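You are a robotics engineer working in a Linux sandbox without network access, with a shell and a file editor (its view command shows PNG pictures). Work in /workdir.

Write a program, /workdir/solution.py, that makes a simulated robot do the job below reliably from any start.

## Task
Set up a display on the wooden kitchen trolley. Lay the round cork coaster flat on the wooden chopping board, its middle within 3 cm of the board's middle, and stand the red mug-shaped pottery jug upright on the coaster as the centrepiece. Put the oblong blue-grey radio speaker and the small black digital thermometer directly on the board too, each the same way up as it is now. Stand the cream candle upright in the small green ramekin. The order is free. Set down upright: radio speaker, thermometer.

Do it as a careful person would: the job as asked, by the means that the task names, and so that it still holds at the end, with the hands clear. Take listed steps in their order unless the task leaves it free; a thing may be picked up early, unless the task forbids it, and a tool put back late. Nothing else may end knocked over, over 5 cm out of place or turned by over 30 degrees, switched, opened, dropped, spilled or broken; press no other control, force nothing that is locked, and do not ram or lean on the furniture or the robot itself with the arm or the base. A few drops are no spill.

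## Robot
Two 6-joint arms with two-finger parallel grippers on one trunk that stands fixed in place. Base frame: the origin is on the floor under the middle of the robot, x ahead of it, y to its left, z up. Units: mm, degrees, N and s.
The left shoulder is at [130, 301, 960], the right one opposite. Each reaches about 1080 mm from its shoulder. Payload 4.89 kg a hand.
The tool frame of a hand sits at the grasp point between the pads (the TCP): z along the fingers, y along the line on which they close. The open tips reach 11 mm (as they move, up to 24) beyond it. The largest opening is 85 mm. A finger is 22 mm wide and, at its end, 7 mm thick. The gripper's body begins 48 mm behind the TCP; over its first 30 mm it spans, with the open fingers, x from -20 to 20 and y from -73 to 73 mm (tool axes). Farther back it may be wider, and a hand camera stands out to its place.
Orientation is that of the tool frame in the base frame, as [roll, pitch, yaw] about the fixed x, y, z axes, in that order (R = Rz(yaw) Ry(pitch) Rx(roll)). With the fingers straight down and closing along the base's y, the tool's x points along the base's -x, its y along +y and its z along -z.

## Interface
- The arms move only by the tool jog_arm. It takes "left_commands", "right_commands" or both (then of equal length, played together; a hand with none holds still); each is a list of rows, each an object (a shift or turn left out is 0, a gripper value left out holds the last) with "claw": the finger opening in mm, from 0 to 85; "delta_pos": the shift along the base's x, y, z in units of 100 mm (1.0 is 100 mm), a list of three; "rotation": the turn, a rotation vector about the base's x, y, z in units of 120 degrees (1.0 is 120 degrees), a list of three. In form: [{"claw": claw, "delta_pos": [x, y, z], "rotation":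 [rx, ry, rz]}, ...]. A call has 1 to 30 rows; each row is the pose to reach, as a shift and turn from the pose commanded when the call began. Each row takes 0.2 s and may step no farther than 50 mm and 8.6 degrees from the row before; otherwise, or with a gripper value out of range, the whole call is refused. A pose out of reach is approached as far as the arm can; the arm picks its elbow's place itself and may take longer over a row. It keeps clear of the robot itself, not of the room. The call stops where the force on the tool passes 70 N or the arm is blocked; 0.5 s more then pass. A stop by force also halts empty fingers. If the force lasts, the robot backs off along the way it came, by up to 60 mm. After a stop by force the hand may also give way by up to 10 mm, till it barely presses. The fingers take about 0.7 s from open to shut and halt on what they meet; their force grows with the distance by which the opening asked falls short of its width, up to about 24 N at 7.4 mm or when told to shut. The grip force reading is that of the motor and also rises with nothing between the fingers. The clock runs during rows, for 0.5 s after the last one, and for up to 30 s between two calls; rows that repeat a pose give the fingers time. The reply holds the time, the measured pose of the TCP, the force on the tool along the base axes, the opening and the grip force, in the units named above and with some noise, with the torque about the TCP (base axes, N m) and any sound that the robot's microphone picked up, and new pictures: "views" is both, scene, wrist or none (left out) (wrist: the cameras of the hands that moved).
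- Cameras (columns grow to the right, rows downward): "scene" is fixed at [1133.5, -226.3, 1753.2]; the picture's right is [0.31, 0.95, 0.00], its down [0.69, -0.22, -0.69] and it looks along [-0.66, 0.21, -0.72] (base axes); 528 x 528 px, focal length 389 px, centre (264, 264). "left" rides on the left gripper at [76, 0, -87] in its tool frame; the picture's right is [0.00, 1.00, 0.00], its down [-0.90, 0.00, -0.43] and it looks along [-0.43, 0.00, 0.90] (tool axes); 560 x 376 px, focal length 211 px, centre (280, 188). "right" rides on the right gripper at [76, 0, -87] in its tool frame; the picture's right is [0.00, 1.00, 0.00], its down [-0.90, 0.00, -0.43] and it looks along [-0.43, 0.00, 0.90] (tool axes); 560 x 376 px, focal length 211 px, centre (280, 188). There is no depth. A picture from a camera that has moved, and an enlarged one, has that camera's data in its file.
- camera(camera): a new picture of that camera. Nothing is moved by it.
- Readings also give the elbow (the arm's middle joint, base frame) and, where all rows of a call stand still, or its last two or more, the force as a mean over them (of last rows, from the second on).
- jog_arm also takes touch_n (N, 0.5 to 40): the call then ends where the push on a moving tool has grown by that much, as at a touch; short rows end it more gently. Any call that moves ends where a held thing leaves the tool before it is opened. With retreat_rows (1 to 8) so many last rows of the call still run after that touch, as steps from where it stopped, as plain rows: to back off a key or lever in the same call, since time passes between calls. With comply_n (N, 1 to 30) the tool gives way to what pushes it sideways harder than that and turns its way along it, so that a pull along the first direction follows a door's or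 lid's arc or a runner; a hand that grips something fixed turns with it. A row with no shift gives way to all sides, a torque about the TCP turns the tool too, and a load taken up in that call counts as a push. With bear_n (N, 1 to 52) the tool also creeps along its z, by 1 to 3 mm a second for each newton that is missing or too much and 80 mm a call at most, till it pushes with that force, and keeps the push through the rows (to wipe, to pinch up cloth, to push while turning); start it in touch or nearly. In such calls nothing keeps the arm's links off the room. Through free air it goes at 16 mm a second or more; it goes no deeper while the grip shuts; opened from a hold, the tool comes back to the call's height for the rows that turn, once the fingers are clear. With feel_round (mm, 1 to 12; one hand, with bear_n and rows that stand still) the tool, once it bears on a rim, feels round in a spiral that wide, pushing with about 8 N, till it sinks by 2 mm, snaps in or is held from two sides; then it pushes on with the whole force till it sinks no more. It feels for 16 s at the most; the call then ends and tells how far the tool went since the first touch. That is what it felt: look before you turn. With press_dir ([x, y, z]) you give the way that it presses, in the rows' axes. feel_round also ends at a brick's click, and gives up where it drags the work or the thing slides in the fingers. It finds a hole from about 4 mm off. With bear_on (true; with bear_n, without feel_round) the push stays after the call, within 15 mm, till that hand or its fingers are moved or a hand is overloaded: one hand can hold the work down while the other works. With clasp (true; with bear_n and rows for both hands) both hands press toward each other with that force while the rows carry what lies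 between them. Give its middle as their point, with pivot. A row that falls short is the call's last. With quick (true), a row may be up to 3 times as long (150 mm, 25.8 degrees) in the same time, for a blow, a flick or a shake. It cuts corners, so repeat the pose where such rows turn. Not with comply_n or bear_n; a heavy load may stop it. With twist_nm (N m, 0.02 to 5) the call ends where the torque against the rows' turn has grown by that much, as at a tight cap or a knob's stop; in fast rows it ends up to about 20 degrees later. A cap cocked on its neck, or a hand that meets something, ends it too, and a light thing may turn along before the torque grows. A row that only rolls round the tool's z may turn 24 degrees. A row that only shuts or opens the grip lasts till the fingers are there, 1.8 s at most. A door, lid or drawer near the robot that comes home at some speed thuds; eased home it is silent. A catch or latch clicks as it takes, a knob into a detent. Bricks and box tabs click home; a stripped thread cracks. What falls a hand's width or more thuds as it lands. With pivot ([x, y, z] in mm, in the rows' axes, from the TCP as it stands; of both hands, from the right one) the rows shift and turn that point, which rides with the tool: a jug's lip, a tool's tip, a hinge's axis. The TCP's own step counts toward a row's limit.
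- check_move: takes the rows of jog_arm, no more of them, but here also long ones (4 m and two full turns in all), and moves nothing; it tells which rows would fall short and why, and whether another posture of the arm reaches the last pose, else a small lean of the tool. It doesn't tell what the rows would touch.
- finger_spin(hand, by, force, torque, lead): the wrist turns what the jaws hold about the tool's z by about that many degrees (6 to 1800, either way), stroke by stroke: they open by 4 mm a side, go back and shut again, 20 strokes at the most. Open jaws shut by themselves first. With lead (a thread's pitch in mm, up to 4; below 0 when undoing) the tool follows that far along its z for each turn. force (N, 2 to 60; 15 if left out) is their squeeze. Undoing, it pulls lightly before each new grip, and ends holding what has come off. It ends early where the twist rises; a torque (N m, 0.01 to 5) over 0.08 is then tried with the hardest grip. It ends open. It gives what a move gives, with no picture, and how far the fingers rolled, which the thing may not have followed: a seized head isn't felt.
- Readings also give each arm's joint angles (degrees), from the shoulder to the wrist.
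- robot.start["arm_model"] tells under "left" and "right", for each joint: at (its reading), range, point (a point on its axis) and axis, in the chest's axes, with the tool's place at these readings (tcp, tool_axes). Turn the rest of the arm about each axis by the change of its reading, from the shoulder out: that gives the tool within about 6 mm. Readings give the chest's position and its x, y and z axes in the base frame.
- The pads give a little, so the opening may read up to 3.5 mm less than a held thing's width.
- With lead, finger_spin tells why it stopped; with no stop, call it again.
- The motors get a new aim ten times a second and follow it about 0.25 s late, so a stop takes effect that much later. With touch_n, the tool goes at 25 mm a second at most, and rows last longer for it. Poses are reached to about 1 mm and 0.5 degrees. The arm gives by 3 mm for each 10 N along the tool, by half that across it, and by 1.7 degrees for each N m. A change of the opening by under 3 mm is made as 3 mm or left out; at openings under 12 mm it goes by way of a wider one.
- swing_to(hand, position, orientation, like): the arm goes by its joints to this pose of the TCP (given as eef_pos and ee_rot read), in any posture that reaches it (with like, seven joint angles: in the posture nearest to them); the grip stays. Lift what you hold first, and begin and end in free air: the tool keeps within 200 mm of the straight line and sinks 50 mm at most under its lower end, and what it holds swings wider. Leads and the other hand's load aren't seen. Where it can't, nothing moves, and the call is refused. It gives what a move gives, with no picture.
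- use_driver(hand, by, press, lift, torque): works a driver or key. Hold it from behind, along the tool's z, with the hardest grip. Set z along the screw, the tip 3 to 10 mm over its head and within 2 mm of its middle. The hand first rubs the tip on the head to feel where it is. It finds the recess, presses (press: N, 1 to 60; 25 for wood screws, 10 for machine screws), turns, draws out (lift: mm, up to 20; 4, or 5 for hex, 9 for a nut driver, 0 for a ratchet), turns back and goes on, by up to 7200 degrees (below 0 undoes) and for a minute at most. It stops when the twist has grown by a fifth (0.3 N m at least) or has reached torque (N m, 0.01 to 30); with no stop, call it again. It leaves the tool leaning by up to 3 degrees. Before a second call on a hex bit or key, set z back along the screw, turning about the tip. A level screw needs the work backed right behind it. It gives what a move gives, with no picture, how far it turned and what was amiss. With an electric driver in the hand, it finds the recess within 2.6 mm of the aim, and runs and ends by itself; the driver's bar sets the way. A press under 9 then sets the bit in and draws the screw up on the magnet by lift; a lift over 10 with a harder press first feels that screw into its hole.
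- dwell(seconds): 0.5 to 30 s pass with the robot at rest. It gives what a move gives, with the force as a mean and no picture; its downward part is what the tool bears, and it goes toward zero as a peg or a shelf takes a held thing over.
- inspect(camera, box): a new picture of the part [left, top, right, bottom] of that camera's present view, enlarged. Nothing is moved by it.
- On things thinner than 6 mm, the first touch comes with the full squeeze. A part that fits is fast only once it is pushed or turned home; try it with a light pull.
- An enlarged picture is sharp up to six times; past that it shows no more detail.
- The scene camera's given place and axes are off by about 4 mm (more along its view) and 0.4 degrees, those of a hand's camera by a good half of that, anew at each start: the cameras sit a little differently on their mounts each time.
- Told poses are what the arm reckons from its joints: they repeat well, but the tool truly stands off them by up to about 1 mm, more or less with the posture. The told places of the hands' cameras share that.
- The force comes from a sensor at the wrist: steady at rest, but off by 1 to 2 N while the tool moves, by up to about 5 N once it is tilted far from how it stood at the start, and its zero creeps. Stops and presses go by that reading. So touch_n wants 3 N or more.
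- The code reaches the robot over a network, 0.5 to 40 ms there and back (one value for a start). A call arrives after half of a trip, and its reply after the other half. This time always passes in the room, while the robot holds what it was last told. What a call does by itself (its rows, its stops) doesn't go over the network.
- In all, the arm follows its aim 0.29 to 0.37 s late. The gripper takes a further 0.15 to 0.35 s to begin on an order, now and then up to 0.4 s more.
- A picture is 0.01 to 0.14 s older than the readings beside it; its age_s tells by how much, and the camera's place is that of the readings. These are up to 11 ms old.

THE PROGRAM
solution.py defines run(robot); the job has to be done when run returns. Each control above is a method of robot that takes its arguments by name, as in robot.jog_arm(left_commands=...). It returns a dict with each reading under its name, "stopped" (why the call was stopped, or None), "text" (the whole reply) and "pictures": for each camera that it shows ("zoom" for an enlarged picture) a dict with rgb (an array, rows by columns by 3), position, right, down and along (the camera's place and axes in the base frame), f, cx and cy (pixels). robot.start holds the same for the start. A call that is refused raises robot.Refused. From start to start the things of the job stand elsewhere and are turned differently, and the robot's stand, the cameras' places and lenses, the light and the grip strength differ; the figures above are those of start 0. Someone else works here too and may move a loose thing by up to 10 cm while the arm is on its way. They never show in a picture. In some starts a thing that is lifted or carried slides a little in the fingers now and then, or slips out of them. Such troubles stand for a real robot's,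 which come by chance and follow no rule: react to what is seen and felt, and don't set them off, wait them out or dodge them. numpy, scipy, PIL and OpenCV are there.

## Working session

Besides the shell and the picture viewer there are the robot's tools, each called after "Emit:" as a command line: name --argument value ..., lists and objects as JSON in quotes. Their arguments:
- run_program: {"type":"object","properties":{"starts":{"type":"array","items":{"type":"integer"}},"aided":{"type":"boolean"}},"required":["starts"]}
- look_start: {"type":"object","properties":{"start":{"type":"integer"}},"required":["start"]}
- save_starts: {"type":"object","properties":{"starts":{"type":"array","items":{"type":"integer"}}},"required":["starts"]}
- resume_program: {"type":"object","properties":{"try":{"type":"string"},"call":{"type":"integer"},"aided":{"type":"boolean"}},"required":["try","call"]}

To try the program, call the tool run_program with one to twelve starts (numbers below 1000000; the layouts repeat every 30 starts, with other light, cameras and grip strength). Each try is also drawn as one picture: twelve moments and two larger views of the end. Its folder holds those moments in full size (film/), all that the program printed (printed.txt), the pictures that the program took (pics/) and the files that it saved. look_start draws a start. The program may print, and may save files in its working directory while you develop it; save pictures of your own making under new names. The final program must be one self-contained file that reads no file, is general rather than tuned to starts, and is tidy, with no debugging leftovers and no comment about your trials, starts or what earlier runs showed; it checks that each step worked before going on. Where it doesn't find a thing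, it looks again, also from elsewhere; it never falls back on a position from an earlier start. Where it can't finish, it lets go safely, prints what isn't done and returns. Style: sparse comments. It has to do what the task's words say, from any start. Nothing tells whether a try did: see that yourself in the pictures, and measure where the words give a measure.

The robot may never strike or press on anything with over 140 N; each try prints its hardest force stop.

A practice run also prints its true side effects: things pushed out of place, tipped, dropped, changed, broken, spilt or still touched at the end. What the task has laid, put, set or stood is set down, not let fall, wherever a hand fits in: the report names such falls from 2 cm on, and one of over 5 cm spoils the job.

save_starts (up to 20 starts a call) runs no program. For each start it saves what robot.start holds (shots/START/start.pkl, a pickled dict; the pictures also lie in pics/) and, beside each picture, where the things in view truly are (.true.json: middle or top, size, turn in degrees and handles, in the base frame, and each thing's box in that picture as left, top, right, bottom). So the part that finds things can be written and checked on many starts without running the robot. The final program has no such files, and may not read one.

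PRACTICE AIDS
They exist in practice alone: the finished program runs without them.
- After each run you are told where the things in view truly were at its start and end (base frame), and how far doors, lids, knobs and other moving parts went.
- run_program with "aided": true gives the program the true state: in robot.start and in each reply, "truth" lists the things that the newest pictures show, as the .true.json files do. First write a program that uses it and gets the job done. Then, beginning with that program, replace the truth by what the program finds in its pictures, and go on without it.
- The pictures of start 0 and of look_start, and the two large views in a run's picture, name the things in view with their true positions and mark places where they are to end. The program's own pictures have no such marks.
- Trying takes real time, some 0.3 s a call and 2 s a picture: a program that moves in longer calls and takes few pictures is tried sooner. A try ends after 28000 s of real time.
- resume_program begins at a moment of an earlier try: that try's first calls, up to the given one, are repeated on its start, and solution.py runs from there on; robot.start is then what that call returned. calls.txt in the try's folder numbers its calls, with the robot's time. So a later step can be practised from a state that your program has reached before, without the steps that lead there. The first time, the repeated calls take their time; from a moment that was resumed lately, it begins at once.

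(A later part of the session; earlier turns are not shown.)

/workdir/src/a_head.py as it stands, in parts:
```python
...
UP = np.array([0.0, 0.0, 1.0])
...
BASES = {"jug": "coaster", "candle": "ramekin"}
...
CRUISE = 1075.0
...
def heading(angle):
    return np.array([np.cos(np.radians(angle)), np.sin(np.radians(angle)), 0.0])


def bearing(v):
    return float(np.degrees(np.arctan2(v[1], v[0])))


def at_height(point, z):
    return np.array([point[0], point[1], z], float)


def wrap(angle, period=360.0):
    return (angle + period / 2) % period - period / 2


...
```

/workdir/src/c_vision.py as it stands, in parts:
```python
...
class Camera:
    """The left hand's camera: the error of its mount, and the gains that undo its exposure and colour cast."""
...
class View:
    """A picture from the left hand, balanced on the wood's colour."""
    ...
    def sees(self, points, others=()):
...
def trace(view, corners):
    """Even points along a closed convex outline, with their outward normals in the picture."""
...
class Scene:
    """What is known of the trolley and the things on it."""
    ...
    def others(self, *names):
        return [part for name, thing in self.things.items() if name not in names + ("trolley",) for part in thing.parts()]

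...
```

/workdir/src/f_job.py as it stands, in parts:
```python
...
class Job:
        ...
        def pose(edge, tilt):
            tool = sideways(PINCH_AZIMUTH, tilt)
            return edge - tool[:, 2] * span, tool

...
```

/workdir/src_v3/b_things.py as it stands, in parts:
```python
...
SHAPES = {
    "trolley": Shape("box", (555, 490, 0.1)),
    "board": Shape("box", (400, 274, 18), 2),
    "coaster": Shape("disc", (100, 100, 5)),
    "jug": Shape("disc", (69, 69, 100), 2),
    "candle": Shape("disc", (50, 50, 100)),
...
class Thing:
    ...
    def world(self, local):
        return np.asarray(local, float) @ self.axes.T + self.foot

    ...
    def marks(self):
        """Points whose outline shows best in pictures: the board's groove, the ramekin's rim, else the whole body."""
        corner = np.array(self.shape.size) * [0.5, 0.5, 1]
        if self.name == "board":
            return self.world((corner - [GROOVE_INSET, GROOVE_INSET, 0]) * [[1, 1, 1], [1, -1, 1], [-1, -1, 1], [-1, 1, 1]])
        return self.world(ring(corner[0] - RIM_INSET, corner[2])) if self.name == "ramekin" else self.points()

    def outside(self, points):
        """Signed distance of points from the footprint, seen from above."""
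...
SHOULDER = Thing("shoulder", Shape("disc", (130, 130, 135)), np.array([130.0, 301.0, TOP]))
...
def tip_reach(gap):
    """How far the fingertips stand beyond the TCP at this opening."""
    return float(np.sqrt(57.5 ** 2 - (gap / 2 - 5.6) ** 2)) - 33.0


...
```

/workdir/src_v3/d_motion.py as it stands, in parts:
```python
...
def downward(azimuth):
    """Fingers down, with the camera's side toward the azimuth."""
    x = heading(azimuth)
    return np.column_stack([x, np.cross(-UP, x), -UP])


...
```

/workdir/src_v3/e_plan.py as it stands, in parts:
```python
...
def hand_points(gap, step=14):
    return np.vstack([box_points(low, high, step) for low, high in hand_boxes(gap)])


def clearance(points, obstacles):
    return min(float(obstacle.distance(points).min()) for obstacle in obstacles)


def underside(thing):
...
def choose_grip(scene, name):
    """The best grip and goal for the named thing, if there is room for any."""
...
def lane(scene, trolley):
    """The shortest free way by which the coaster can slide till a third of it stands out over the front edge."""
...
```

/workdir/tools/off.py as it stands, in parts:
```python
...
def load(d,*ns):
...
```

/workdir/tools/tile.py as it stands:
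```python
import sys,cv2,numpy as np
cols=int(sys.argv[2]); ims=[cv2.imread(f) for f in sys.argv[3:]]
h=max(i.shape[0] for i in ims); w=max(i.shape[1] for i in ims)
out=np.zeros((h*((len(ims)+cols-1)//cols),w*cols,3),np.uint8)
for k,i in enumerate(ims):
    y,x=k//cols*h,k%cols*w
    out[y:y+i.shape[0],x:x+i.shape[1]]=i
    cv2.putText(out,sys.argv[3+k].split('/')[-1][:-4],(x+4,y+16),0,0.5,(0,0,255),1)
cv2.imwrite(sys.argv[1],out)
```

```bash
cd /workdir; python3 tools/tile.py out/a.png 2 runs/033_start414/pics/076_zoom.png runs/033_start414/pics/081_zoom.png runs/033_start414/pics/092_zoom.png runs/033_start414/pics/097_zoom.png; cat tools/un.py; cat tools/u10.py; sed -n 70,100p runs/033_start414/calls.txt | cut -c1-200
```

```text
"""load pictures of unaided runs"""
exec(open('/workdir/tools/off.py').read())
import json
CAM=np.array([[0,1,0],[-0.9028,0,-0.43],[-0.43,0,0.9028]]).T
def raw(f):
    p=json.load(open(f[:-4]+'.json')); p['rgb']=cv2.imread(f)[:,:,::-1].copy(); return p
def uview(f,mount,gap=85.,post=None):
    p=raw(f); A=np.column_stack([p[k] for k in ('right','down','along')]); tool=A@CAM.T
    if post: p['rgb']=post(p['rgb'])
    return View(p,np.array(p['position'])-tool@[76,0,-87],tool,gap,mount)
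def zooms(d): return sorted(glob.glob(d+'/pics/*zoom.png'))
exec(open('/workdir/tools/un.py').read())
d='runs/033_start414'; Z=zooms(d)
for i,f in enumerate(Z[14:40],14):
    p=raw(f); A=np.column_stack([p[k] for k in ('right','down','along')]); tool=A@CAM.T
    print(i,f[-12:-9],(np.array(p['position'])-tool@[76,0,-87]).round(),round(bearing(tool[:,0])),p['f'],end=' | ')
70 140.7 s jog_arm
71 140.8 s inspect
72 150.0 s jog_arm
73 150.0 s inspect
74 152.3 s jog_arm
75 156.5 s jog_arm
76 161.9 s jog_arm
77 161.9 s inspect
78 164.5 s jog_arm
79 166.6 s jog_arm
80 170.8 s jog_arm
81 170.8 s inspect
82 173.9 s jog_arm
83 173.9 s inspect
84 183.4 s jog_arm
85 184.8 s jog_arm
86 184.8 s inspect
87 186.2 s jog_arm
88 190.4 s jog_arm
89 190.5 s inspect
90 191.8 s jog_arm
91 195.3 s jog_arm
92 195.3 s inspect
93 197.7 s jog_arm
94 197.7 s inspect
95 199.2 s jog_arm
96 199.2 s inspect
97 201.5 s jog_arm
98 201.5 s inspect
99 203.9 s jog_arm
100 203.9 s inspect
```

View /workdir/out/a.png

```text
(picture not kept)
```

```bash
cd /workdir; sed -n 175,225p src/c_vision.py | head -5; grep -n "def candidates" -A48 src/c_vision.py
```

```text
    found = []
    for _ in range(count):
        cell = np.unravel_index(np.argmax(best), best.shape)
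        if best[cell] > 0.08:
            found.append(Thing(name, shape, np.r_[GRID[cell], z], float(yaws[which[cell]]), float(best[cell])))
150:def candidates(views, name, z, allowed, count, unknown=False):
151-    """The likeliest places and turns of a thing with its foot at z; cells marked unknown count for nothing."""
152-    shape = SHAPES[name]
153-    height = shape.size[2]
154-    field = np.where(unknown, 0, mosaic(views, lambda v: edge_field(v, z + height - shape.rounding))[0])
155-
156-    def solid(view):
157-        images, valid = zip(*(view.plan(view.colour(name), z + height * k) for k in levels(name)))
158-        return np.min(images, axis=0), np.all(valid, axis=0)
159-
160-    filled = np.where(unknown, 0.8, mosaic(views, solid)[0])
161-    yaws = {"trolley": np.arange(-10, 11, 2), "board": np.arange(-44, 45, 2)}.get(name, np.arange(0, 180, 10))
162-    if shape.kind == "disc":
163-        yaws = [0.0]
164-    votes = []
165-    for yaw in yaws:
166-        distance = footprint(shape, yaw)
167-        vote = region_votes(filled, distance)
168-        if name not in ("tin", "onion"):
169-            weight = {"board": 0.3, "coaster": 0.3, "candle": 0.5}.get(name, 1.5)
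170-            vote = vote * weight + outline_votes(field, distance)
171-        if name == "board":
172-            vote += outline_votes(field, distance, GROOVE_INSET)
173-        votes.append(vote)
174-    best, which = np.where(allowed, np.max(votes, axis=0), -1), np.argmax(votes, axis=0)
175-    found = []
176-    for _ in range(count):
177-        cell = np.unravel_index(np.argmax(best), best.shape)
178-        if best[cell] > 0.08:
179-            found.append(Thing(name, shape, np.r_[GRID[cell], z], float(yaws[which[cell]]), float(best[cell])))
180-        best[np.linalg.norm(GRID - GRID[cell], axis=-1) < 20] = -1
181-    return found
182-
183-
184-def trace(view, corners):
185-    """Even points along a closed convex outline, with their outward normals in the picture."""
186-    u = view.project(corners)
187-    order = cv2.convexHull(u.astype(np.float32), returnPoints=False).ravel()
188-    order = np.r_[order, order[0]]
189-    steps = np.diff(u[order], axis=0)
190-    run = np.r_[0, np.cumsum(np.linalg.norm(steps, axis=1))]
191-    at = (np.arange(120) + 0.5) * run[-1] / 120
192-    points = np.column_stack([np.interp(at, run, corners[order, k]) for k in range(3)])
193-    along = steps[np.searchsorted(run, at) - 1]
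194-    return points, along[:, ::-1] * [1, -1] / np.linalg.norm(along, axis=1, keepdims=True)
195-
196-
197-def match_outline(view, thing, reach, others):
198-    """Outline points of the thing with the picture's edges within reach (mm) of them: points, normals, pixels, weights."""
```

```bash
cd /workdir; cat tools/off.py; ls shots | head -80 | tr '\n' ' '; ls shots/200 shots/200/pics; cat shots/200/pics/000_scene.true.json | head -c 2500; cat tools/mk.sh
```

```text
import glob,pickle,sys,time,os
exec(''.join(open(f).read() for f in sorted(glob.glob('/workdir/%s/*.py'%os.environ.get('SRC','src')))))
np.set_printoptions(precision=2,suppress=True,linewidth=170)
GAIN=np.array(eval(os.environ.get('GAIN','0'))); CAMS={}
def rawpic(d,n):
    p=pickle.load(open('%s/v%03d.pkl'%(d,n),'rb')); p['pic']['rgb']=cv2.imread('%s/v%03d.png'%(d,n))[:,:,::-1].copy(); return p
def camera(d):
    if d not in CAMS:
        p=rawpic(d,min(int(f[-7:-4]) for f in glob.glob(d+'/v*.pkl'))); k=1.0
        mk=(lambda: Camera(np.zeros(6))) if 'Camera' in globals() else (lambda: np.zeros(6))
        if GAIN.any():
            v=View(p['pic'],p['tcp'],p['tool'],p['gap'],mk()); im,ok=v.plan(p['pic']['rgb'].astype(np.float32)/255,TOP)
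            k=GAIN*[0.91,0.86,0.76]/np.median(im[ok&(np.linalg.norm(GRID-[530,230],axis=-1)<120)],0)
            p['pic']['rgb']=np.clip(p['pic']['rgb']*k,0,255).astype(np.uint8)
        c=mk(); View(p['pic'],p['tcp'],p['tool'],p['gap'],c); CAMS[d]=(k,getattr(c,'gains',None))
    return CAMS[d]
def load(d,*ns):
    V=[];mount=None; k,gains=camera(d)
    for n in ns:
        p=rawpic(d,n); pic=p['pic']; pic['rgb']=np.clip(pic['rgb']*k,0,255).astype(np.uint8)
        if mount is None: mount=p['mount']
        mount[:]=p['mount']
        V.append(View(pic,p['tcp'],p['tool'],p['gap'],mount if gains is None else Camera(mount,gains)))
    S=Scene()
    for k,(kind,size,r,foot,yaw,*l) in p['things'].items(): S.things[k]=Thing(k,Shape(kind,size,r),foot,yaw,0.8,*l)
    return V,S,p['truth']
def draw(view,things,col=(255,0,0)):
    im=(np.clip(view.rgb,0,1)*255).astype(np.uint8)[:,:,::-1].copy()
    for t in things:
        h=cv2.convexHull((view.project(t.points())*8).astype(np.int32)); cv2.polylines(im,[h],True,col,1,cv2.LINE_AA,3)
    return im
0 1 10 11 12 13 14 15 16 17 18 19 2 20 200 201 202 203 204 205 206 207 208 209 21 210 211 212 213 214 215 216 217 218 219 22 220 221 222 223 224 225 226 227 228 229 23 230 231 232 233 234 235 236 237 238 239 24 240 241 242 243 244 245 246 247 248 249 25 250 251 252 253 254 255 256 257 258 259 26 shots/200:
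pics
start.pkl

shots/200/pics:
000_left.json
000_left.png
000_left.true.json
000_right.json
000_right.png
000_right.true.json
000_scene.json
000_scene.png
000_scene.true.json
{"time_s": 0.0, "things": [{"name": "cork coaster", "centre": [815.0, 150.0, 902.0], "size": [100.0, 100.0, 5.0], "yaw": 0.0, "tilt": 0, "foot_top_z": [900.0, 905.0], "box": [239, 353, 280, 393]}, {"name": "chopping board", "centre": [559.0, 256.0, 909.0], "size": [400.0, 274.0, 18.0], "yaw": -2.0, "tilt": 0, "foot_top_z": [900.0, 918.0], "box": [249, 227, 366, 367]}, {"name": "pottery jug", "centre": [820.0, 321.0, 950.0], "size": [114.0, 72.0, 100.0], "yaw": 90.0, "tilt": 0, "foot_top_z": [900.0, 1000.0], "handles": [[820.0, 370.0, 958.0]], "box": [307, 352, 358, 398]}, {"name": "radio speaker", "centre": [470.0, 545.0, 931.0], "size": [170.0, 56.0, 62.0], "yaw": 0.0, "tilt": 0, "foot_top_z": [900.0, 962.0], "box": [406, 245, 433, 302]}, {"name": "room thermometer", "centre": [409.0, 455.0, 927.0], "size": [56.0, 22.0, 55.0], "yaw": 96.0, "tilt": 0, "foot_top_z": [900.0, 955.0], "box": [375, 243, 399, 260]}, {"name": "candle", "centre": [520.0, 450.0, 950.0], "size": [50.0, 50.0, 100.0], "yaw": 0.0, "tilt": 0, "foot_top_z": [900.0, 1000.0], "box": [374, 261, 401, 296]}, {"name": "ramekin", "centre": [628.0, 519.0, 922.0], "size": [86.0, 82.0, 44.0], "yaw": -133.0, "tilt": 0, "foot_top_z": [900.0, 944.0], "box": [394, 304, 432, 341]}, {"name": "cocoa sachet", "centre": [735.0, 511.0, 971.0], "size": [24.0, 10.0, 135.0], "yaw": -69.0, "tilt": 0, "foot_top_z": [904.0, 1039.0], "box": [410, 340, 432, 358]}, {"name": "cocoa sachet", "centre": [748.0, 540.0, 974.0], "size": [24.0, 10.0, 141.0], "yaw": -159.0, "tilt": 0, "foot_top_z": [904.0, 1045.0], "box": [418, 344, 446, 370]}, {"name": "cocoa sachet",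 "centre": [764.0, 498.0, 974.0], "size": [24.0, 10.0, 141.0], "yaw": 21.0, "tilt": 0, "foot_top_z": [904.0, 1045.0], "box": [411, 348, 426, 367]}, {"name": "sachet tin", "centre": [756.0, 519.0, 957.0], "size": [80.0, 80.0, 115.0], "yaw": -2.0, "tilt": 0, "foot_top_z": [900.0, 1015.0], "box": [395, 339, 446, 390]}]}#!/bin/bash
# mk.sh dev [extra] | mk.sh final
cd /workdir
if [ "$1" = dev ]; then cat src/*.py tools/dev.py $2 > solution.py; else cat src/*.py > solution.py; fi
python3 -m py_compile solution.py && wc -l solution.py
```

```bash
cd /workdir; cat > tools/mc.py <<'E'
"""planning Monte Carlo: layouts x one thing moved by up to 100 mm"""
exec(open('/workdir/tools/off.py').read())
import json
N={'cork coaster':'coaster','chopping board':'board','pottery jug':'jug','radio speaker':'speaker','room thermometer':'thermometer','candle':'candle','ramekin':'ramekin','sachet tin':'tin'}
def layout(n):
    S=Scene(); names=[]
    for t in json.load(open('/workdir/shots/%d/pics/000_scene.true.json'%n))['things']:
        k=N.get(t['name'],'onion' if 'onion' in t['name'] else None); names.append(t['name'])
        if not k: continue
        foot=np.r_[t['centre'][:2],t['foot_top_z'][0]]
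        if k=='jug': foot=foot-heading(t['yaw'])*21
        S.things[k]=Thing(k,SHAPES[k],foot,t['yaw'],1)
    return S,names
if __name__=='__main__':
    for n in range(210,240):
        S,names=layout(n)
        print(n%30,' '.join('%s(%d,%d,%d)'%(k[:3],*t.foot[:2],t.yaw) for k,t in S.things.items()), [x for x in set(names) if x not in N and 'sachet' not in x])
E
python3 tools/mc.py; grep -h "trolley" runs/031*/log.txt | head -12 | cut -c1-250
```

```text
0 coa(815,100,0) boa(559,206,-2) jug(820,250,90) spe(470,495,0) the(351,421,36) can(498,422,-170) ram(619,413,4) tin(756,469,-2) []
1 coa(765,150,0) boa(496,202,-174) jug(770,300,90) spe(420,545,0) the(329,404,153) can(417,450,-33) ram(583,437,-31) tin(706,519,-2) []
2 coa(765,150,0) boa(509,256,-2) jug(770,300,90) spe(349,508,50) the(277,313,89) can(502,463,-97) ram(590,490,0) tin(706,519,-2) oni(713,427,0) ['onion']
3 coa(815,100,0) boa(559,206,-2) jug(820,250,90) spe(470,495,0) the(459,413,103) can(520,400,0) ram(630,464,71) tin(756,469,-2) oni(763,377,0) ['onion', 'wooden turner']
4 coa(815,150,0) boa(523,237,179) jug(803,271,69) spe(470,545,0) the(433,483,-179) can(505,426,-9) ram(655,464,176) []
5 coa(815,100,0) boa(559,206,-2) jug(820,250,90) spe(470,495,0) the(406,425,139) can(551,406,-155) ram(640,440,0) tin(756,469,-2) oni(763,377,0) ['onion']
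6 coa(815,100,0) boa(559,206,-2) jug(817,227,93) spe(470,495,0) the(407,392,-105) can(471,394,-91) ram(622,436,85) tin(756,469,-2) []
7 coa(815,100,0) boa(546,178,180) jug(820,250,90) spe(470,495,0) the(409,412,-54) can(541,362,-105) ram(626,478,119) tin(756,469,-2) oni(763,377,0) ['onion']
8 coa(815,100,0) boa(559,206,-2) jug(820,250,90) spe(470,495,0) the(384,404,138) can(508,417,-54) ram(655,450,-179) tin(756,469,-2) oni(763,377,0) ['onion', 'nylon spoon', 'wooden spoon']
9 coa(792,106,-104) boa(492,156,175) jug(820,250,90) spe(470,495,0) the(341,438,-101) can(463,404,104) ram(618,424,171) tin(756,469,-2) oni(763,377,0) ['onion']
10 coa(815,100,0) boa(559,206,-2) jug(820,250,90) spe(470,495,0) the(338,459,-119) can(456,401,32) ram(651,413,89) tin(756,469,-2) oni(763,377,0) ['onion', 'nylon spoon', 'wooden turner', 'wooden spoon']
11 coa(815,100,0) boa(559,206,-2) jug(820,250,90) spe(470,495,0) the(546,418,117) can(473,418,146) ram(647,463,-81) []
12 coa(815,100,0) boa(559,206,-2) jug(820,250,90) spe(455,494,-174) the(416,396,83) can(543,406,-3) ram(640,440,0) tin(756,469,-2) oni(763,377,0) ['onion']
13 coa(815,100,0) boa(495,187,10) jug(820,250,90) spe(470,495,0) the(351,498,84) can(489,417,3) ram(634,473,-20) ['kitchen trolley drawer']
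14 coa(815,100,0) boa(559,206,-2) jug(820,250,90) spe(470,495,0) the(352,416,113) can(460,409,121) ram(630,469,-135) tin(756,469,-2) oni(763,377,0) ['onion', 'wooden spoon', 'kitchen trolley drawer']
15 coa(815,79,163) boa(490,214,179) jug(783,241,11) spe(470,495,0) the(337,461,-110) can(490,415,172) ram(635,470,110) ['kitchen trolley drawer']
16 coa(815,150,0) boa(559,256,-2) jug(820,300,90) spe(409,546,6) the(551,454,169) can(464,454,117) ram(642,471,-4) tin(756,519,-2) oni(763,427,0) ['onion']
17 coa(815,100,0) boa(559,206,-2) jug(820,250,90) spe(470,495,0) the(399,413,113) can(519,416,-16) ram(628,450,-123) []
18 coa(815,150,0) boa(498,210,179) jug(834,272,104) spe(470,545,0) the(390,442,-72) can(550,456,-108) ram(648,467,-90) tin(756,519,-2) oni(763,427,0) ['onion', 'kitchen trolley drawer']
19 coa(789,79,56) boa(483,195,-4) jug(820,250,90) spe(470,495,0) the(344,482,-74) can(450,415,115) ram(633,491,2) ['kitchen trolley drawer']
20 coa(815,150,0) boa(559,256,-2) jug(820,300,90) spe(470,545,0) the(409,455,96) can(520,450,0) ram(628,519,-133) tin(756,519,-2) []
21 coa(815,100,0) boa(559,206,-2) jug(820,250,90) spe(470,495,0) the(349,451,-91) can(410,415,73) ram(654,487,179) tin(756,469,-2) oni(763,377,0) ['onion']
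22 coa(815,100,0) boa(526,151,-4) jug(826,208,87) spe(470,495,0) the(387,337,21) can(497,402,111) ram(629,443,-105) tin(756,469,-2) oni(763,377,0) ['onion', 'nylon spoon', 'wooden turner', 'wooden spoon']
23 coa(815,100,0) boa(559,206,-2) jug(820,250,90) spe(470,495,0) the(418,423,130) can(520,400,0) ram(618,433,-79) []
24 coa(815,100,0) boa(490,168,6) jug(820,250,90) spe(463,478,175) the(415,382,-169) can(490,396,163) ram(644,388,0) tin(756,469,-2) oni(763,377,0) ['onion']
25 coa(815,150,0) boa(559,256,-2) jug(820,300,90) spe(403,556,177) the(478,483,3) can(552,475,-90) ram(640,490,0) []
26 coa(765,150,0) boa(509,256,-2) jug(770,300,90) spe(420,545,0) the(294,455,-45) can(402,465,68) ram(582,532,17) tin(706,519,-2) []
27 coa(815,100,0) boa(559,206,-2) jug(820,250,90) spe(499,486,-1) the(392,417,-141) can(478,403,-61) ram(640,440,0) tin(756,469,-2) []
28 coa(815,150,0) boa(559,256,-2) jug(820,300,90) spe(479,545,1) the(531,453,158) can(452,447,-120) ram(640,490,0) tin(756,519,-2) []
29 coa(815,100,0) boa(559,206,-2) jug(820,250,90) spe(470,495,0) the(391,418,8) can(520,400,0) ram(637,458,109) tin(756,469,-2) oni(763,377,0) ['onion']
 13   23.4 UPDATE True board  [557.4 255.5 900. ] yaw -2 score 0.83 err [-1.6 -0.5] 0 | trolley  [591.4 330.6 900. ] yaw -2 score 0.66  ['tin', 'onion']
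 51   93.4 UPDATE True board  [557.7 255.5 900. ] yaw -2 score 0.88 err [-1.3 -0.5] 0 | trolley  [591.4 330.6 900. ] yaw -2 score 0.66  ['tin', 'onion']
102  206.7 UPDATE True board  [557.8 255.3 900. ] yaw -2 score 0.88 err [-1.2 -0.7] 0 | trolley  [591.4 330.6 900. ] yaw -2 score 0.66  ['tin', 'onion']
160  292.2 UPDATE True board  [557.6 255.3 900. ] yaw -2 score 0.89 err [-1.4 -0.7] -0 | trolley  [591.4 330.6 900. ] yaw -2 score 0.66  ['tin', 'onion']
208  366.7 UPDATE True board  [558.1 255.3 900. ] yaw -2 score 0.90 err [-0.9 -0.7] 0 | trolley  [591.4 330.6 900. ] yaw -2 score 0.66  ['tin', 'onion']
258  440.0 UPDATE True board  [557.9 255.  900. ] yaw -2 score 0.88 err [-1.1 -1. ] -0 | trolley  [591.4 330.6 900. ] yaw -2 score 0.66  ['tin', 'onion']
 13   23.2 UPDATE True board  [507.9 256.8 900. ] yaw -2 score 0.92 err [-1.1  0.8] -0 | trolley  [541.5 331.9 900. ] yaw -2 score 0.58  ['tin', 'onion']
 45   85.6 UPDATE True board  [507.7 256.8 900. ] yaw -2 score 0.95 err [-1.3  0.8] 0 | trolley  [541.5 331.9 900. ] yaw -2 score 0.58  ['tin', 'onion']
 96  195.6 UPDATE True board  [507.7 256.5 900. ] yaw -2 score 0.94 err [-1.3  0.5] -0 | trolley  [541.5 331.9 900. ] yaw -2 score 0.58  ['tin', 'onion']
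154  278.4 UPDATE True board  [507.9 256.7 900. ] yaw -2 score 0.96 err [-1.1  0.7] -0 | trolley  [541.5 331.9 900. ] yaw -2 score 0.58  ['tin', 'onion']
198  345.3 UPDATE True board  [508.2 256.7 900. ] yaw -2 score 0.95 err [-0.8  0.7] -0 | trolley  [541.5 331.9 900. ] yaw -2 score 0.58  ['tin', 'onion']
242  411.1 UPDATE True board  [508.1 256.7 900. ] yaw -2 score 0.93 err [-0.9  0.7] -0 | trolley  [541.5 331.9 900. ] yaw -2 score 0.58  ['tin', 'onion']
```

```bash
cd /workdir; cat >> tools/mc.py <<'E'
E
python3 - <<'E'
s=open('/workdir/tools/mc.py').read()
s=s[:s.index("if __name__")]
s+='''
def full(n):
    S,_=layout(n); k=n%30
    sh=(-50,50) if k in (1,2,26) else (0,50) if k in (4,16,18,20,25,28) else (0,0)
    S.things['trolley']=Thing('trolley',SHAPES['trolley'],np.array([592.+sh[0],281+sh[1],900]),-2.,1)
    return S
def disturb(S,name,rng,gap=5):
    t=S[name]
    for _ in range(200):
        m=replace(t,foot=t.foot+heading(rng.uniform(0,360))*rng.uniform(40,100)); u=underside(m)
        if S['trolley'].outside(u).max()<0 and all(o.outside(u).min()>gap and m.outside(underside(o)).min()>gap for o in S.others(name)):
            S.things[name]=m; return True
    return False
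def vis(thing,tcp,az,others,gap):
    eye=tcp+downward(az)@[76,0,-87]
    A=downward(az)@np.array([[0,1,0],[-0.9028,0,-0.43],[-0.43,0,0.9028]]).T
    pic=dict(position=eye,right=A[:,0],down=A[:,1],along=A[:,2],f=211*560/512,cx=280,cy=188*560/512,rgb=np.zeros((376,560,3),np.uint8))
    v=View(pic,tcp,downward(az),gap,Camera(np.zeros(6),np.ones(3,np.float32)))
    p,_=trace(v,thing.marks())
    return v.sees(p,others).mean(), v.sees(p).mean()
'''
open('/workdir/tools/mc.py','w').write(s)
open('/workdir/tools/mc1.py','w').write('''exec(open('/workdir/tools/mc.py').read())
rng=np.random.default_rng(0)
def drag(S,way,ahead=-15,gap=20.):
    c=S['coaster']; contact=c.foot+UP*5+heading(bearing(way))*ahead+UP*tip_reach(gap)
    obstacles=S.others('coaster','board')+[SHOULDER]
    def room(az): return clearance(np.vstack([contact+way*k+hand_points(gap)@downward(az).T for k in (0,.5,1)]),obstacles)
    def merit(az): return min(room(az),15)-0.15*abs(wrap(az-bearing(way)-90,180))-0.01*abs(az-180)
    az=max(range(75,286,5),key=merit)
    return az,room(az),vis(c,contact+UP*18,az,S.others('coaster'),gap)
for n in range(210,240):
  for who in (None,'coaster','coaster','coaster','jug','jug','jug'):
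    S=full(n)
    if who and not disturb(S,who,rng): continue
    try: way=lane(S,S['trolley'])
    except Trouble: print(n%30,who,'NO LANE',S['coaster'].foot[:2],S['jug'].foot[:2]); continue
    az,room,v=drag(S,way)
    if room<5 or v[0]<0.5 or abs(az-180)>30: print(n%30,who,S['coaster'].foot[:2].round(),S['jug'].foot[:2].round(),'way',way[:2].round(),'az',az,'room %.0f'%room,'vis %.2f %.2f'%v)
''')
E
time python3 tools/mc1.py
```

```text
0 coaster [812. 149.] [820. 250.] way [  -4. -106.] az 110 room 5 vis 0.38 0.62
0 jug [815. 100.] [826. 191.] way [ -3. -57.] az 75 room 4 vis 0.06 0.62
1 coaster [758. 194.] [770. 300.] way [   6. -101.] az 210 room 3 vis 0.71 0.71
1 coaster [758. 212.] [770. 300.] way [   7. -119.] az 75 room 2 vis 0.00 0.62
1 coaster [760. 192.] [770. 300.] way [  5. -99.] az 215 room 4 vis 0.72 0.72
1 jug [765. 150.] [762. 245.] way [ -1. -57.] az 105 room 5 vis 0.14 0.63
2 coaster [765. 210.] [770. 300.] way [  -5. -116.] az 80 room 3 vis 0.03 0.62
2 coaster [763. 196.] [770. 300.] way [  -4. -102.] az 115 room 5 vis 0.63 0.63
3 coaster [814. 142.] [820. 250.] way [ -4. -99.] az 215 room 4 vis 0.73 0.73
3 coaster [813. 140.] [820. 250.] way [ -3. -97.] az 215 room 6 vis 0.73 0.73
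3 jug [815. 100.] [803. 201.] way [ -3. -57.] az 125 room 5 vis 0.48 0.65
4 coaster [783. 178.] [803. 271.] way [ -3. -83.] az 75 room 5 vis 0.07 0.63
4 coaster [781. 174.] [803. 271.] way [ -3. -80.] az 75 room 5 vis 0.07 0.63
5 jug [815. 100.] [809. 198.] way [ -3. -57.] az 115 room 5 vis 0.28 0.63
6 jug [815. 100.] [831. 189.] way [ -3. -57.] az 75 room 3 vis 0.00 0.62
7 coaster [805. 144.] [820. 250.] way [  -2. -101.] az 210 room 3 vis 0.72 0.72
7 coaster [814. 146.] [820. 250.] way [  -3. -103.] az 115 room 5 vis 0.64 0.64
7 coaster [806. 151.] [820. 250.] way [  -3. -107.] az 105 room 5 vis 0.36 0.62
7 jug [815. 100.] [822. 194.] way [ -3. -57.] az 75 room 5 vis 0.08 0.62
7 jug [815. 100.] [812. 193.] way [ -3. -57.] az 100 room 5 vis 0.07 0.62
8 coaster [814. 142.] [820. 250.] way [ -4. -98.] az 215 room 4 vis 0.73 0.73
8 coaster [812. 144.] [820. 250.] way [  -4. -101.] az 215 room 2 vis 0.73 0.73
8 coaster [815. 143.] [820. 250.] way [  -4. -100.] az 215 room 3 vis 0.73 0.73
8 jug [815. 100.] [823. 198.] way [ -3. -57.] az 105 room 5 vis 0.27 0.62
8 jug [815. 100.] [800. 189.] way [ -3. -57.] az 110 room 2 vis 0.02 0.62
9 coaster [769. 171.] [820. 250.] way [  -5. -127.] az 180 room -8 vis 0.67 0.67
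10 coaster [815. 157.] [820. 250.] way [  -5. -114.] az 80 room 5 vis 0.07 0.62
10 coaster [815. 145.] [820. 250.] way [  -4. -101.] az 215 room 2 vis 0.73 0.73
10 jug [815. 100.] [809. 198.] way [ -3. -57.] az 115 room 5 vis 0.28 0.63
10 jug [815. 100.] [816. 206.] way [ -3. -57.] az 120 room 5 vis 0.64 0.64
11 coaster [814. 155.] [820. 250.] way [  -4. -112.] az 100 room 5 vis 0.14 0.62
11 coaster [814. 159.] [820. 250.] way [  -4. -116.] az 80 room 3 vis 0.03 0.63
11 coaster [814. 146.] [820. 250.] way [  -4. -102.] az 115 room 5 vis 0.63 0.63
11 jug [815. 100.] [803. 197.] way [ -3. -57.] az 120 room 5 vis 0.30 0.64
12 jug [815. 100.] [811. 210.] way [ -3. -57.] az 145 room 5 vis 0.64 0.64
13 coaster [793. 162.] [820. 250.] way [  -5. -118.] az 75 room 5 vis 0.07 0.63
14 coaster [815. 143.] [820. 250.] way [  -4. -100.] az 215 room 3 vis 0.73 0.73
15 coaster [762. 151.] [783. 242.] way [  -4. -106.] az 75 room 5 vis 0.07 0.62
16 coaster [814. 209.] [820. 300.] way [  -4. -116.] az 80 room 3 vis 0.04 0.63
16 coaster [814. 209.] [820. 300.] way [  -4. -115.] az 80 room 4 vis 0.07 0.63
17 coaster [813. 150.] [820. 250.] way [  -3. -107.] az 110 room 5 vis 0.36 0.63
17 jug [815. 100.] [803. 197.] way [ -3. -57.] az 120 room 5 vis 0.30 0.64
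17 jug [815. 100.] [822. 199.] way [ -3. -57.] az 105 room 5 vis 0.27 0.62
17 jug [815. 100.] [812. 196.] way [ -3. -57.] az 110 room 5 vis 0.22 0.62
18 jug [815. 150.] [785. 248.] way [ -3. -57.] az 135 room 5 vis 0.44 0.64
19 coaster [767. 157.] [820. 250.] way [  -4. -112.] az 185 room 5 vis 0.68 0.68
20 coaster [814. 207.] [820. 300.] way [  -4. -114.] az 80 room 5 vis 0.07 0.63
20 coaster [813. 194.] [820. 300.] way [  -3. -101.] az 215 room 2 vis 0.73 0.73
20 coaster [814. 190.] [820. 300.] way [ -4. -97.] az 215 room 6 vis 0.73 0.73
21 coaster [812. 145.] [820. 250.] way [  -4. -102.] az 115 room 5 vis 0.63 0.63
21 jug [815. 100.] [812. 204.] way [ -3. -57.] az 120 room 5 vis 0.64 0.64
21 jug [815. 100.] [828. 193.] way [ -3. -57.] az 75 room 5 vis 0.07 0.62
22 None [815. 100.] [827. 208.] way [ -3. -57.] az 215 room 4 vis 0.73 0.73
22 coaster [780. 125.] [827. 208.] way [ -2. -80.] az 75 room 5 vis 0.23 0.63
22 jug [815. 100.] [779. 193.] way [ -3. -57.] az 140 room 5 vis 0.41 0.64
23 coaster [815. 144.] [820. 250.] way [  -4. -100.] az 215 room 3 vis 0.73 0.73
23 coaster [813. 147.] [820. 250.] way [  -3. -104.] az 115 room 5 vis 0.64 0.64
23 jug [815. 100.] [822. 202.] way [ -3. -57.] az 110 room 5 vis 0.38 0.62
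24 coaster [812. 143.] [820. 250.] way [ -4. -99.] az 215 room 3 vis 0.73 0.73
25 coaster [813. 201.] [820. 300.] way [  -5. -108.] az 105 room 5 vis 0.27 0.62
25 coaster [813. 203.] [820. 300.] way [  -4. -109.] az 105 room 5 vis 0.26 0.62
25 coaster [812. 193.] [820. 300.] way [  -4. -100.] az 215 room 3 vis 0.73 0.73
26 coaster [763. 198.] [770. 300.] way [  -4. -105.] az 110 room 5 vis 0.38 0.62
26 coaster [763. 190.] [770. 300.] way [ -3. -97.] az 215 room 6 vis 0.73 0.73
26 jug [765. 150.] [779. 249.] way [ -3. -57.] az 105 room 5 vis 0.36 0.62
26 jug [765. 150.] [780. 247.] way [ -3. -57.] az 100 room 5 vis 0.27 0.62
27 coaster [813. 148.] [820. 250.] way [  -4. -105.] az 110 room 5 vis 0.38 0.62
27 jug [815. 100.] [819. 195.] way [ -3. -57.] az 100 room 5 vis 0.12 0.62
28 coaster [815. 207.] [820. 300.] way [  -5. -114.] az 80 room 5 vis 0.07 0.62
28 coaster [812. 201.] [820. 300.] way [  -4. -108.] az 105 room 5 vis 0.28 0.62
28 jug [815. 150.] [819. 243.] way [ -3. -57.] az 95 room 5 vis 0.07 0.62
29 jug [815. 100.] [828. 195.] way [ -3. -57.] az 75 room 5 vis 0.07 0.62
real	0m26.376s
user	0m25.728s
sys	0m0.874s
```

```bash
cd /workdir; cat > tools/mc2.py <<'E'
exec(open('/workdir/tools/mc.py').read())
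rng=np.random.default_rng(int(sys.argv[1])); count=0
for n in range(210+int(sys.argv[1]),240,2):
  for who in (None,'candle','candle','ramekin','ramekin','thermometer','thermometer','speaker','speaker','jug','jug'):
    S=full(n); todo=['candle','coaster','thermometer','speaker','jug']; moved=False; count+=1
    while todo:
        if who and not moved and (who==todo[0] or (who=='ramekin' and todo[0]=='candle')): disturb(S,who,rng); moved=True
        for name in todo:
            if name=='coaster':
                S.things[name]=replace(S[name],foot=at_height(S['board'].foot,918)); break
            if BASES.get(name) in todo: continue
            plan=choose_grip(S,name)
            if not plan: print(n%30,who,name,'no grip yet',S[name].foot[:2].round()); continue
            grip,goal=plan; t=S[name]; tcp,az=grip.pose(t); O=S.others(name)
            v=[vis(t,at_height(tcp,z),az,O,grip.opening) for z in (CRUISE,t.top+40)]
            if min(a[0] for a in v)<0.5: print(n%30,who,name,t.foot[:2].round(),'az',round(az),'vis',np.round(v,2).tolist())
            if name in BASES:
                b=S[BASES[name]]; tcp,az=grip.pose(replace(goal,foot=at_height(goal.foot,b.top+16)))
                v=vis(b,tcp,az,S.others(name,BASES[name]),grip.width)
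                if v[0]<0.85*v[1]: print(n%30,who,'base of',name,b.foot[:2].round(),'az',round(az),'vis',np.round(v,2))
            S.things[name]=goal; break
        else: print(n%30,who,'STUCK',todo,{k:t.foot[:2].round().tolist() for k,t in S.things.items()}); break
        todo.remove(name)
print(count)
E
(time python3 tools/mc2.py 0 > out/m0.txt) 2>&1 & python3 tools/mc2.py 1 > out/m1.txt; wait; cat out/m0.txt out/m1.txt
```

```text
real	2m11.618s
user	2m4.404s
sys	0m6.675s
26 thermometer thermometer no grip yet [361. 482.]
28 thermometer thermometer no grip yet [560. 487.]
28 thermometer thermometer no grip yet [560. 487.]
28 thermometer thermometer no grip yet [560. 487.]
28 thermometer STUCK ['thermometer'] {'coaster': [559.0, 256.0], 'board': [559.0, 256.0], 'jug': [559.0, 256.0], 'speaker': [421.0, 261.0], 'thermometer': [560.0, 487.0], 'candle': [640.0, 490.0], 'ramekin': [640.0, 490.0], 'tin': [756.0, 519.0], 'trolley': [592.0, 331.0]}
165
1 thermometer thermometer no grip yet [381. 487.]
11 ramekin thermometer no grip yet [546. 418.]
11 ramekin thermometer no grip yet [546. 418.]
11 ramekin thermometer no grip yet [546. 418.]
11 ramekin STUCK ['thermometer'] {'coaster': [559.0, 206.0], 'board': [559.0, 206.0], 'jug': [559.0, 206.0], 'speaker': [421.0, 211.0], 'thermometer': [546.0, 418.0], 'candle': [604.0, 442.0], 'ramekin': [604.0, 442.0], 'trolley': [592.0, 281.0]}
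11 thermometer thermometer no grip yet [596. 419.]
11 thermometer thermometer no grip yet [596. 419.]
11 thermometer thermometer no grip yet [596. 419.]
11 thermometer STUCK ['thermometer'] {'coaster': [559.0, 206.0], 'board': [559.0, 206.0], 'jug': [559.0, 206.0], 'speaker': [421.0, 211.0], 'thermometer': [596.0, 419.0], 'candle': [647.0, 463.0], 'ramekin': [647.0, 463.0], 'trolley': [592.0, 281.0]}
165
```

```bash
cd /workdir; cat > tools/mc3.py <<'E'
exec(open('/workdir/tools/mc.py').read())
rng=np.random.default_rng(1); count=0; stuck=0; res=[]
def rooms(t,O,opts):
    best=-99
    for a,w,z,spare,al in opts:
        az=(t.yaw+a)%360
        if abs(az-180)>120: continue
        tcp=t.world([al,0,z]); best=max(best,clearance(tcp+HP[w+spare]@downward(az).T,O))
    return best
HP={g:hand_points(g) for g in (36,70,32,66)}
base=[(a,w,46,14,0) for a,w in ((0,22),(90,56),(180,22),(270,56))]
off=[(a,22,46,14,al) for a in (0,180) for al in (-16,16)]
high=[(a,22,55,14,al) for a in (0,180) for al in (-16,0,16)]
for n in range(210,240):
  S0=full(n)
  for who in ['thermometer']*40+['ramekin']*20:
    S=Scene(); S.things=dict(S0.things); 
    if who=='ramekin': disturb(S,who,rng)
    S.things['candle']=replace(S['candle'],foot=S['ramekin'].foot+UP*6)
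    if who=='thermometer': disturb(S,who,rng)
    t=S['thermometer']; O=S.others('thermometer','speaker')+[SHOULDER]; count+=1
    r=rooms(t,O,base)
    if r<1:
        stuck+=1; print(n%30,who,t.foot[:2].round(),'base %.1f off %.1f high %.1f nocandle %.1f'%(r,rooms(t,O,off),rooms(t,O,high),rooms(t,S.others('thermometer','speaker','candle')+[SHOULDER],base)))
print(stuck,count)
E
time python3 tools/mc3.py
```

```text
11 thermometer [584. 452.] base -2.0 off -9.0 high -9.0 nocandle 10.4
11 thermometer [588. 408.] base -2.0 off -3.7 high -3.7 nocandle 25.4
11 thermometer [587. 432.] base -2.0 off -20.0 high -12.1 nocandle 23.4
11 thermometer [584. 453.] base -2.0 off -7.9 high -7.9 nocandle 9.5
11 thermometer [598. 410.] base -2.0 off -3.8 high -3.8 nocandle 15.2
11 ramekin [546. 418.] base -2.0 off -18.8 high -12.1 nocandle 14.2
16 thermometer [567. 511.] base -0.0 off 15.4 high 16.9 nocandle 27.5
16 thermometer [576. 513.] base -2.0 off 7.8 high 10.5 nocandle 19.1
25 thermometer [560. 492.] base -2.0 off 12.9 high 14.7 nocandle 26.9
9 1800
real	0m6.948s
user	0m7.046s
sys	0m0.052s
```

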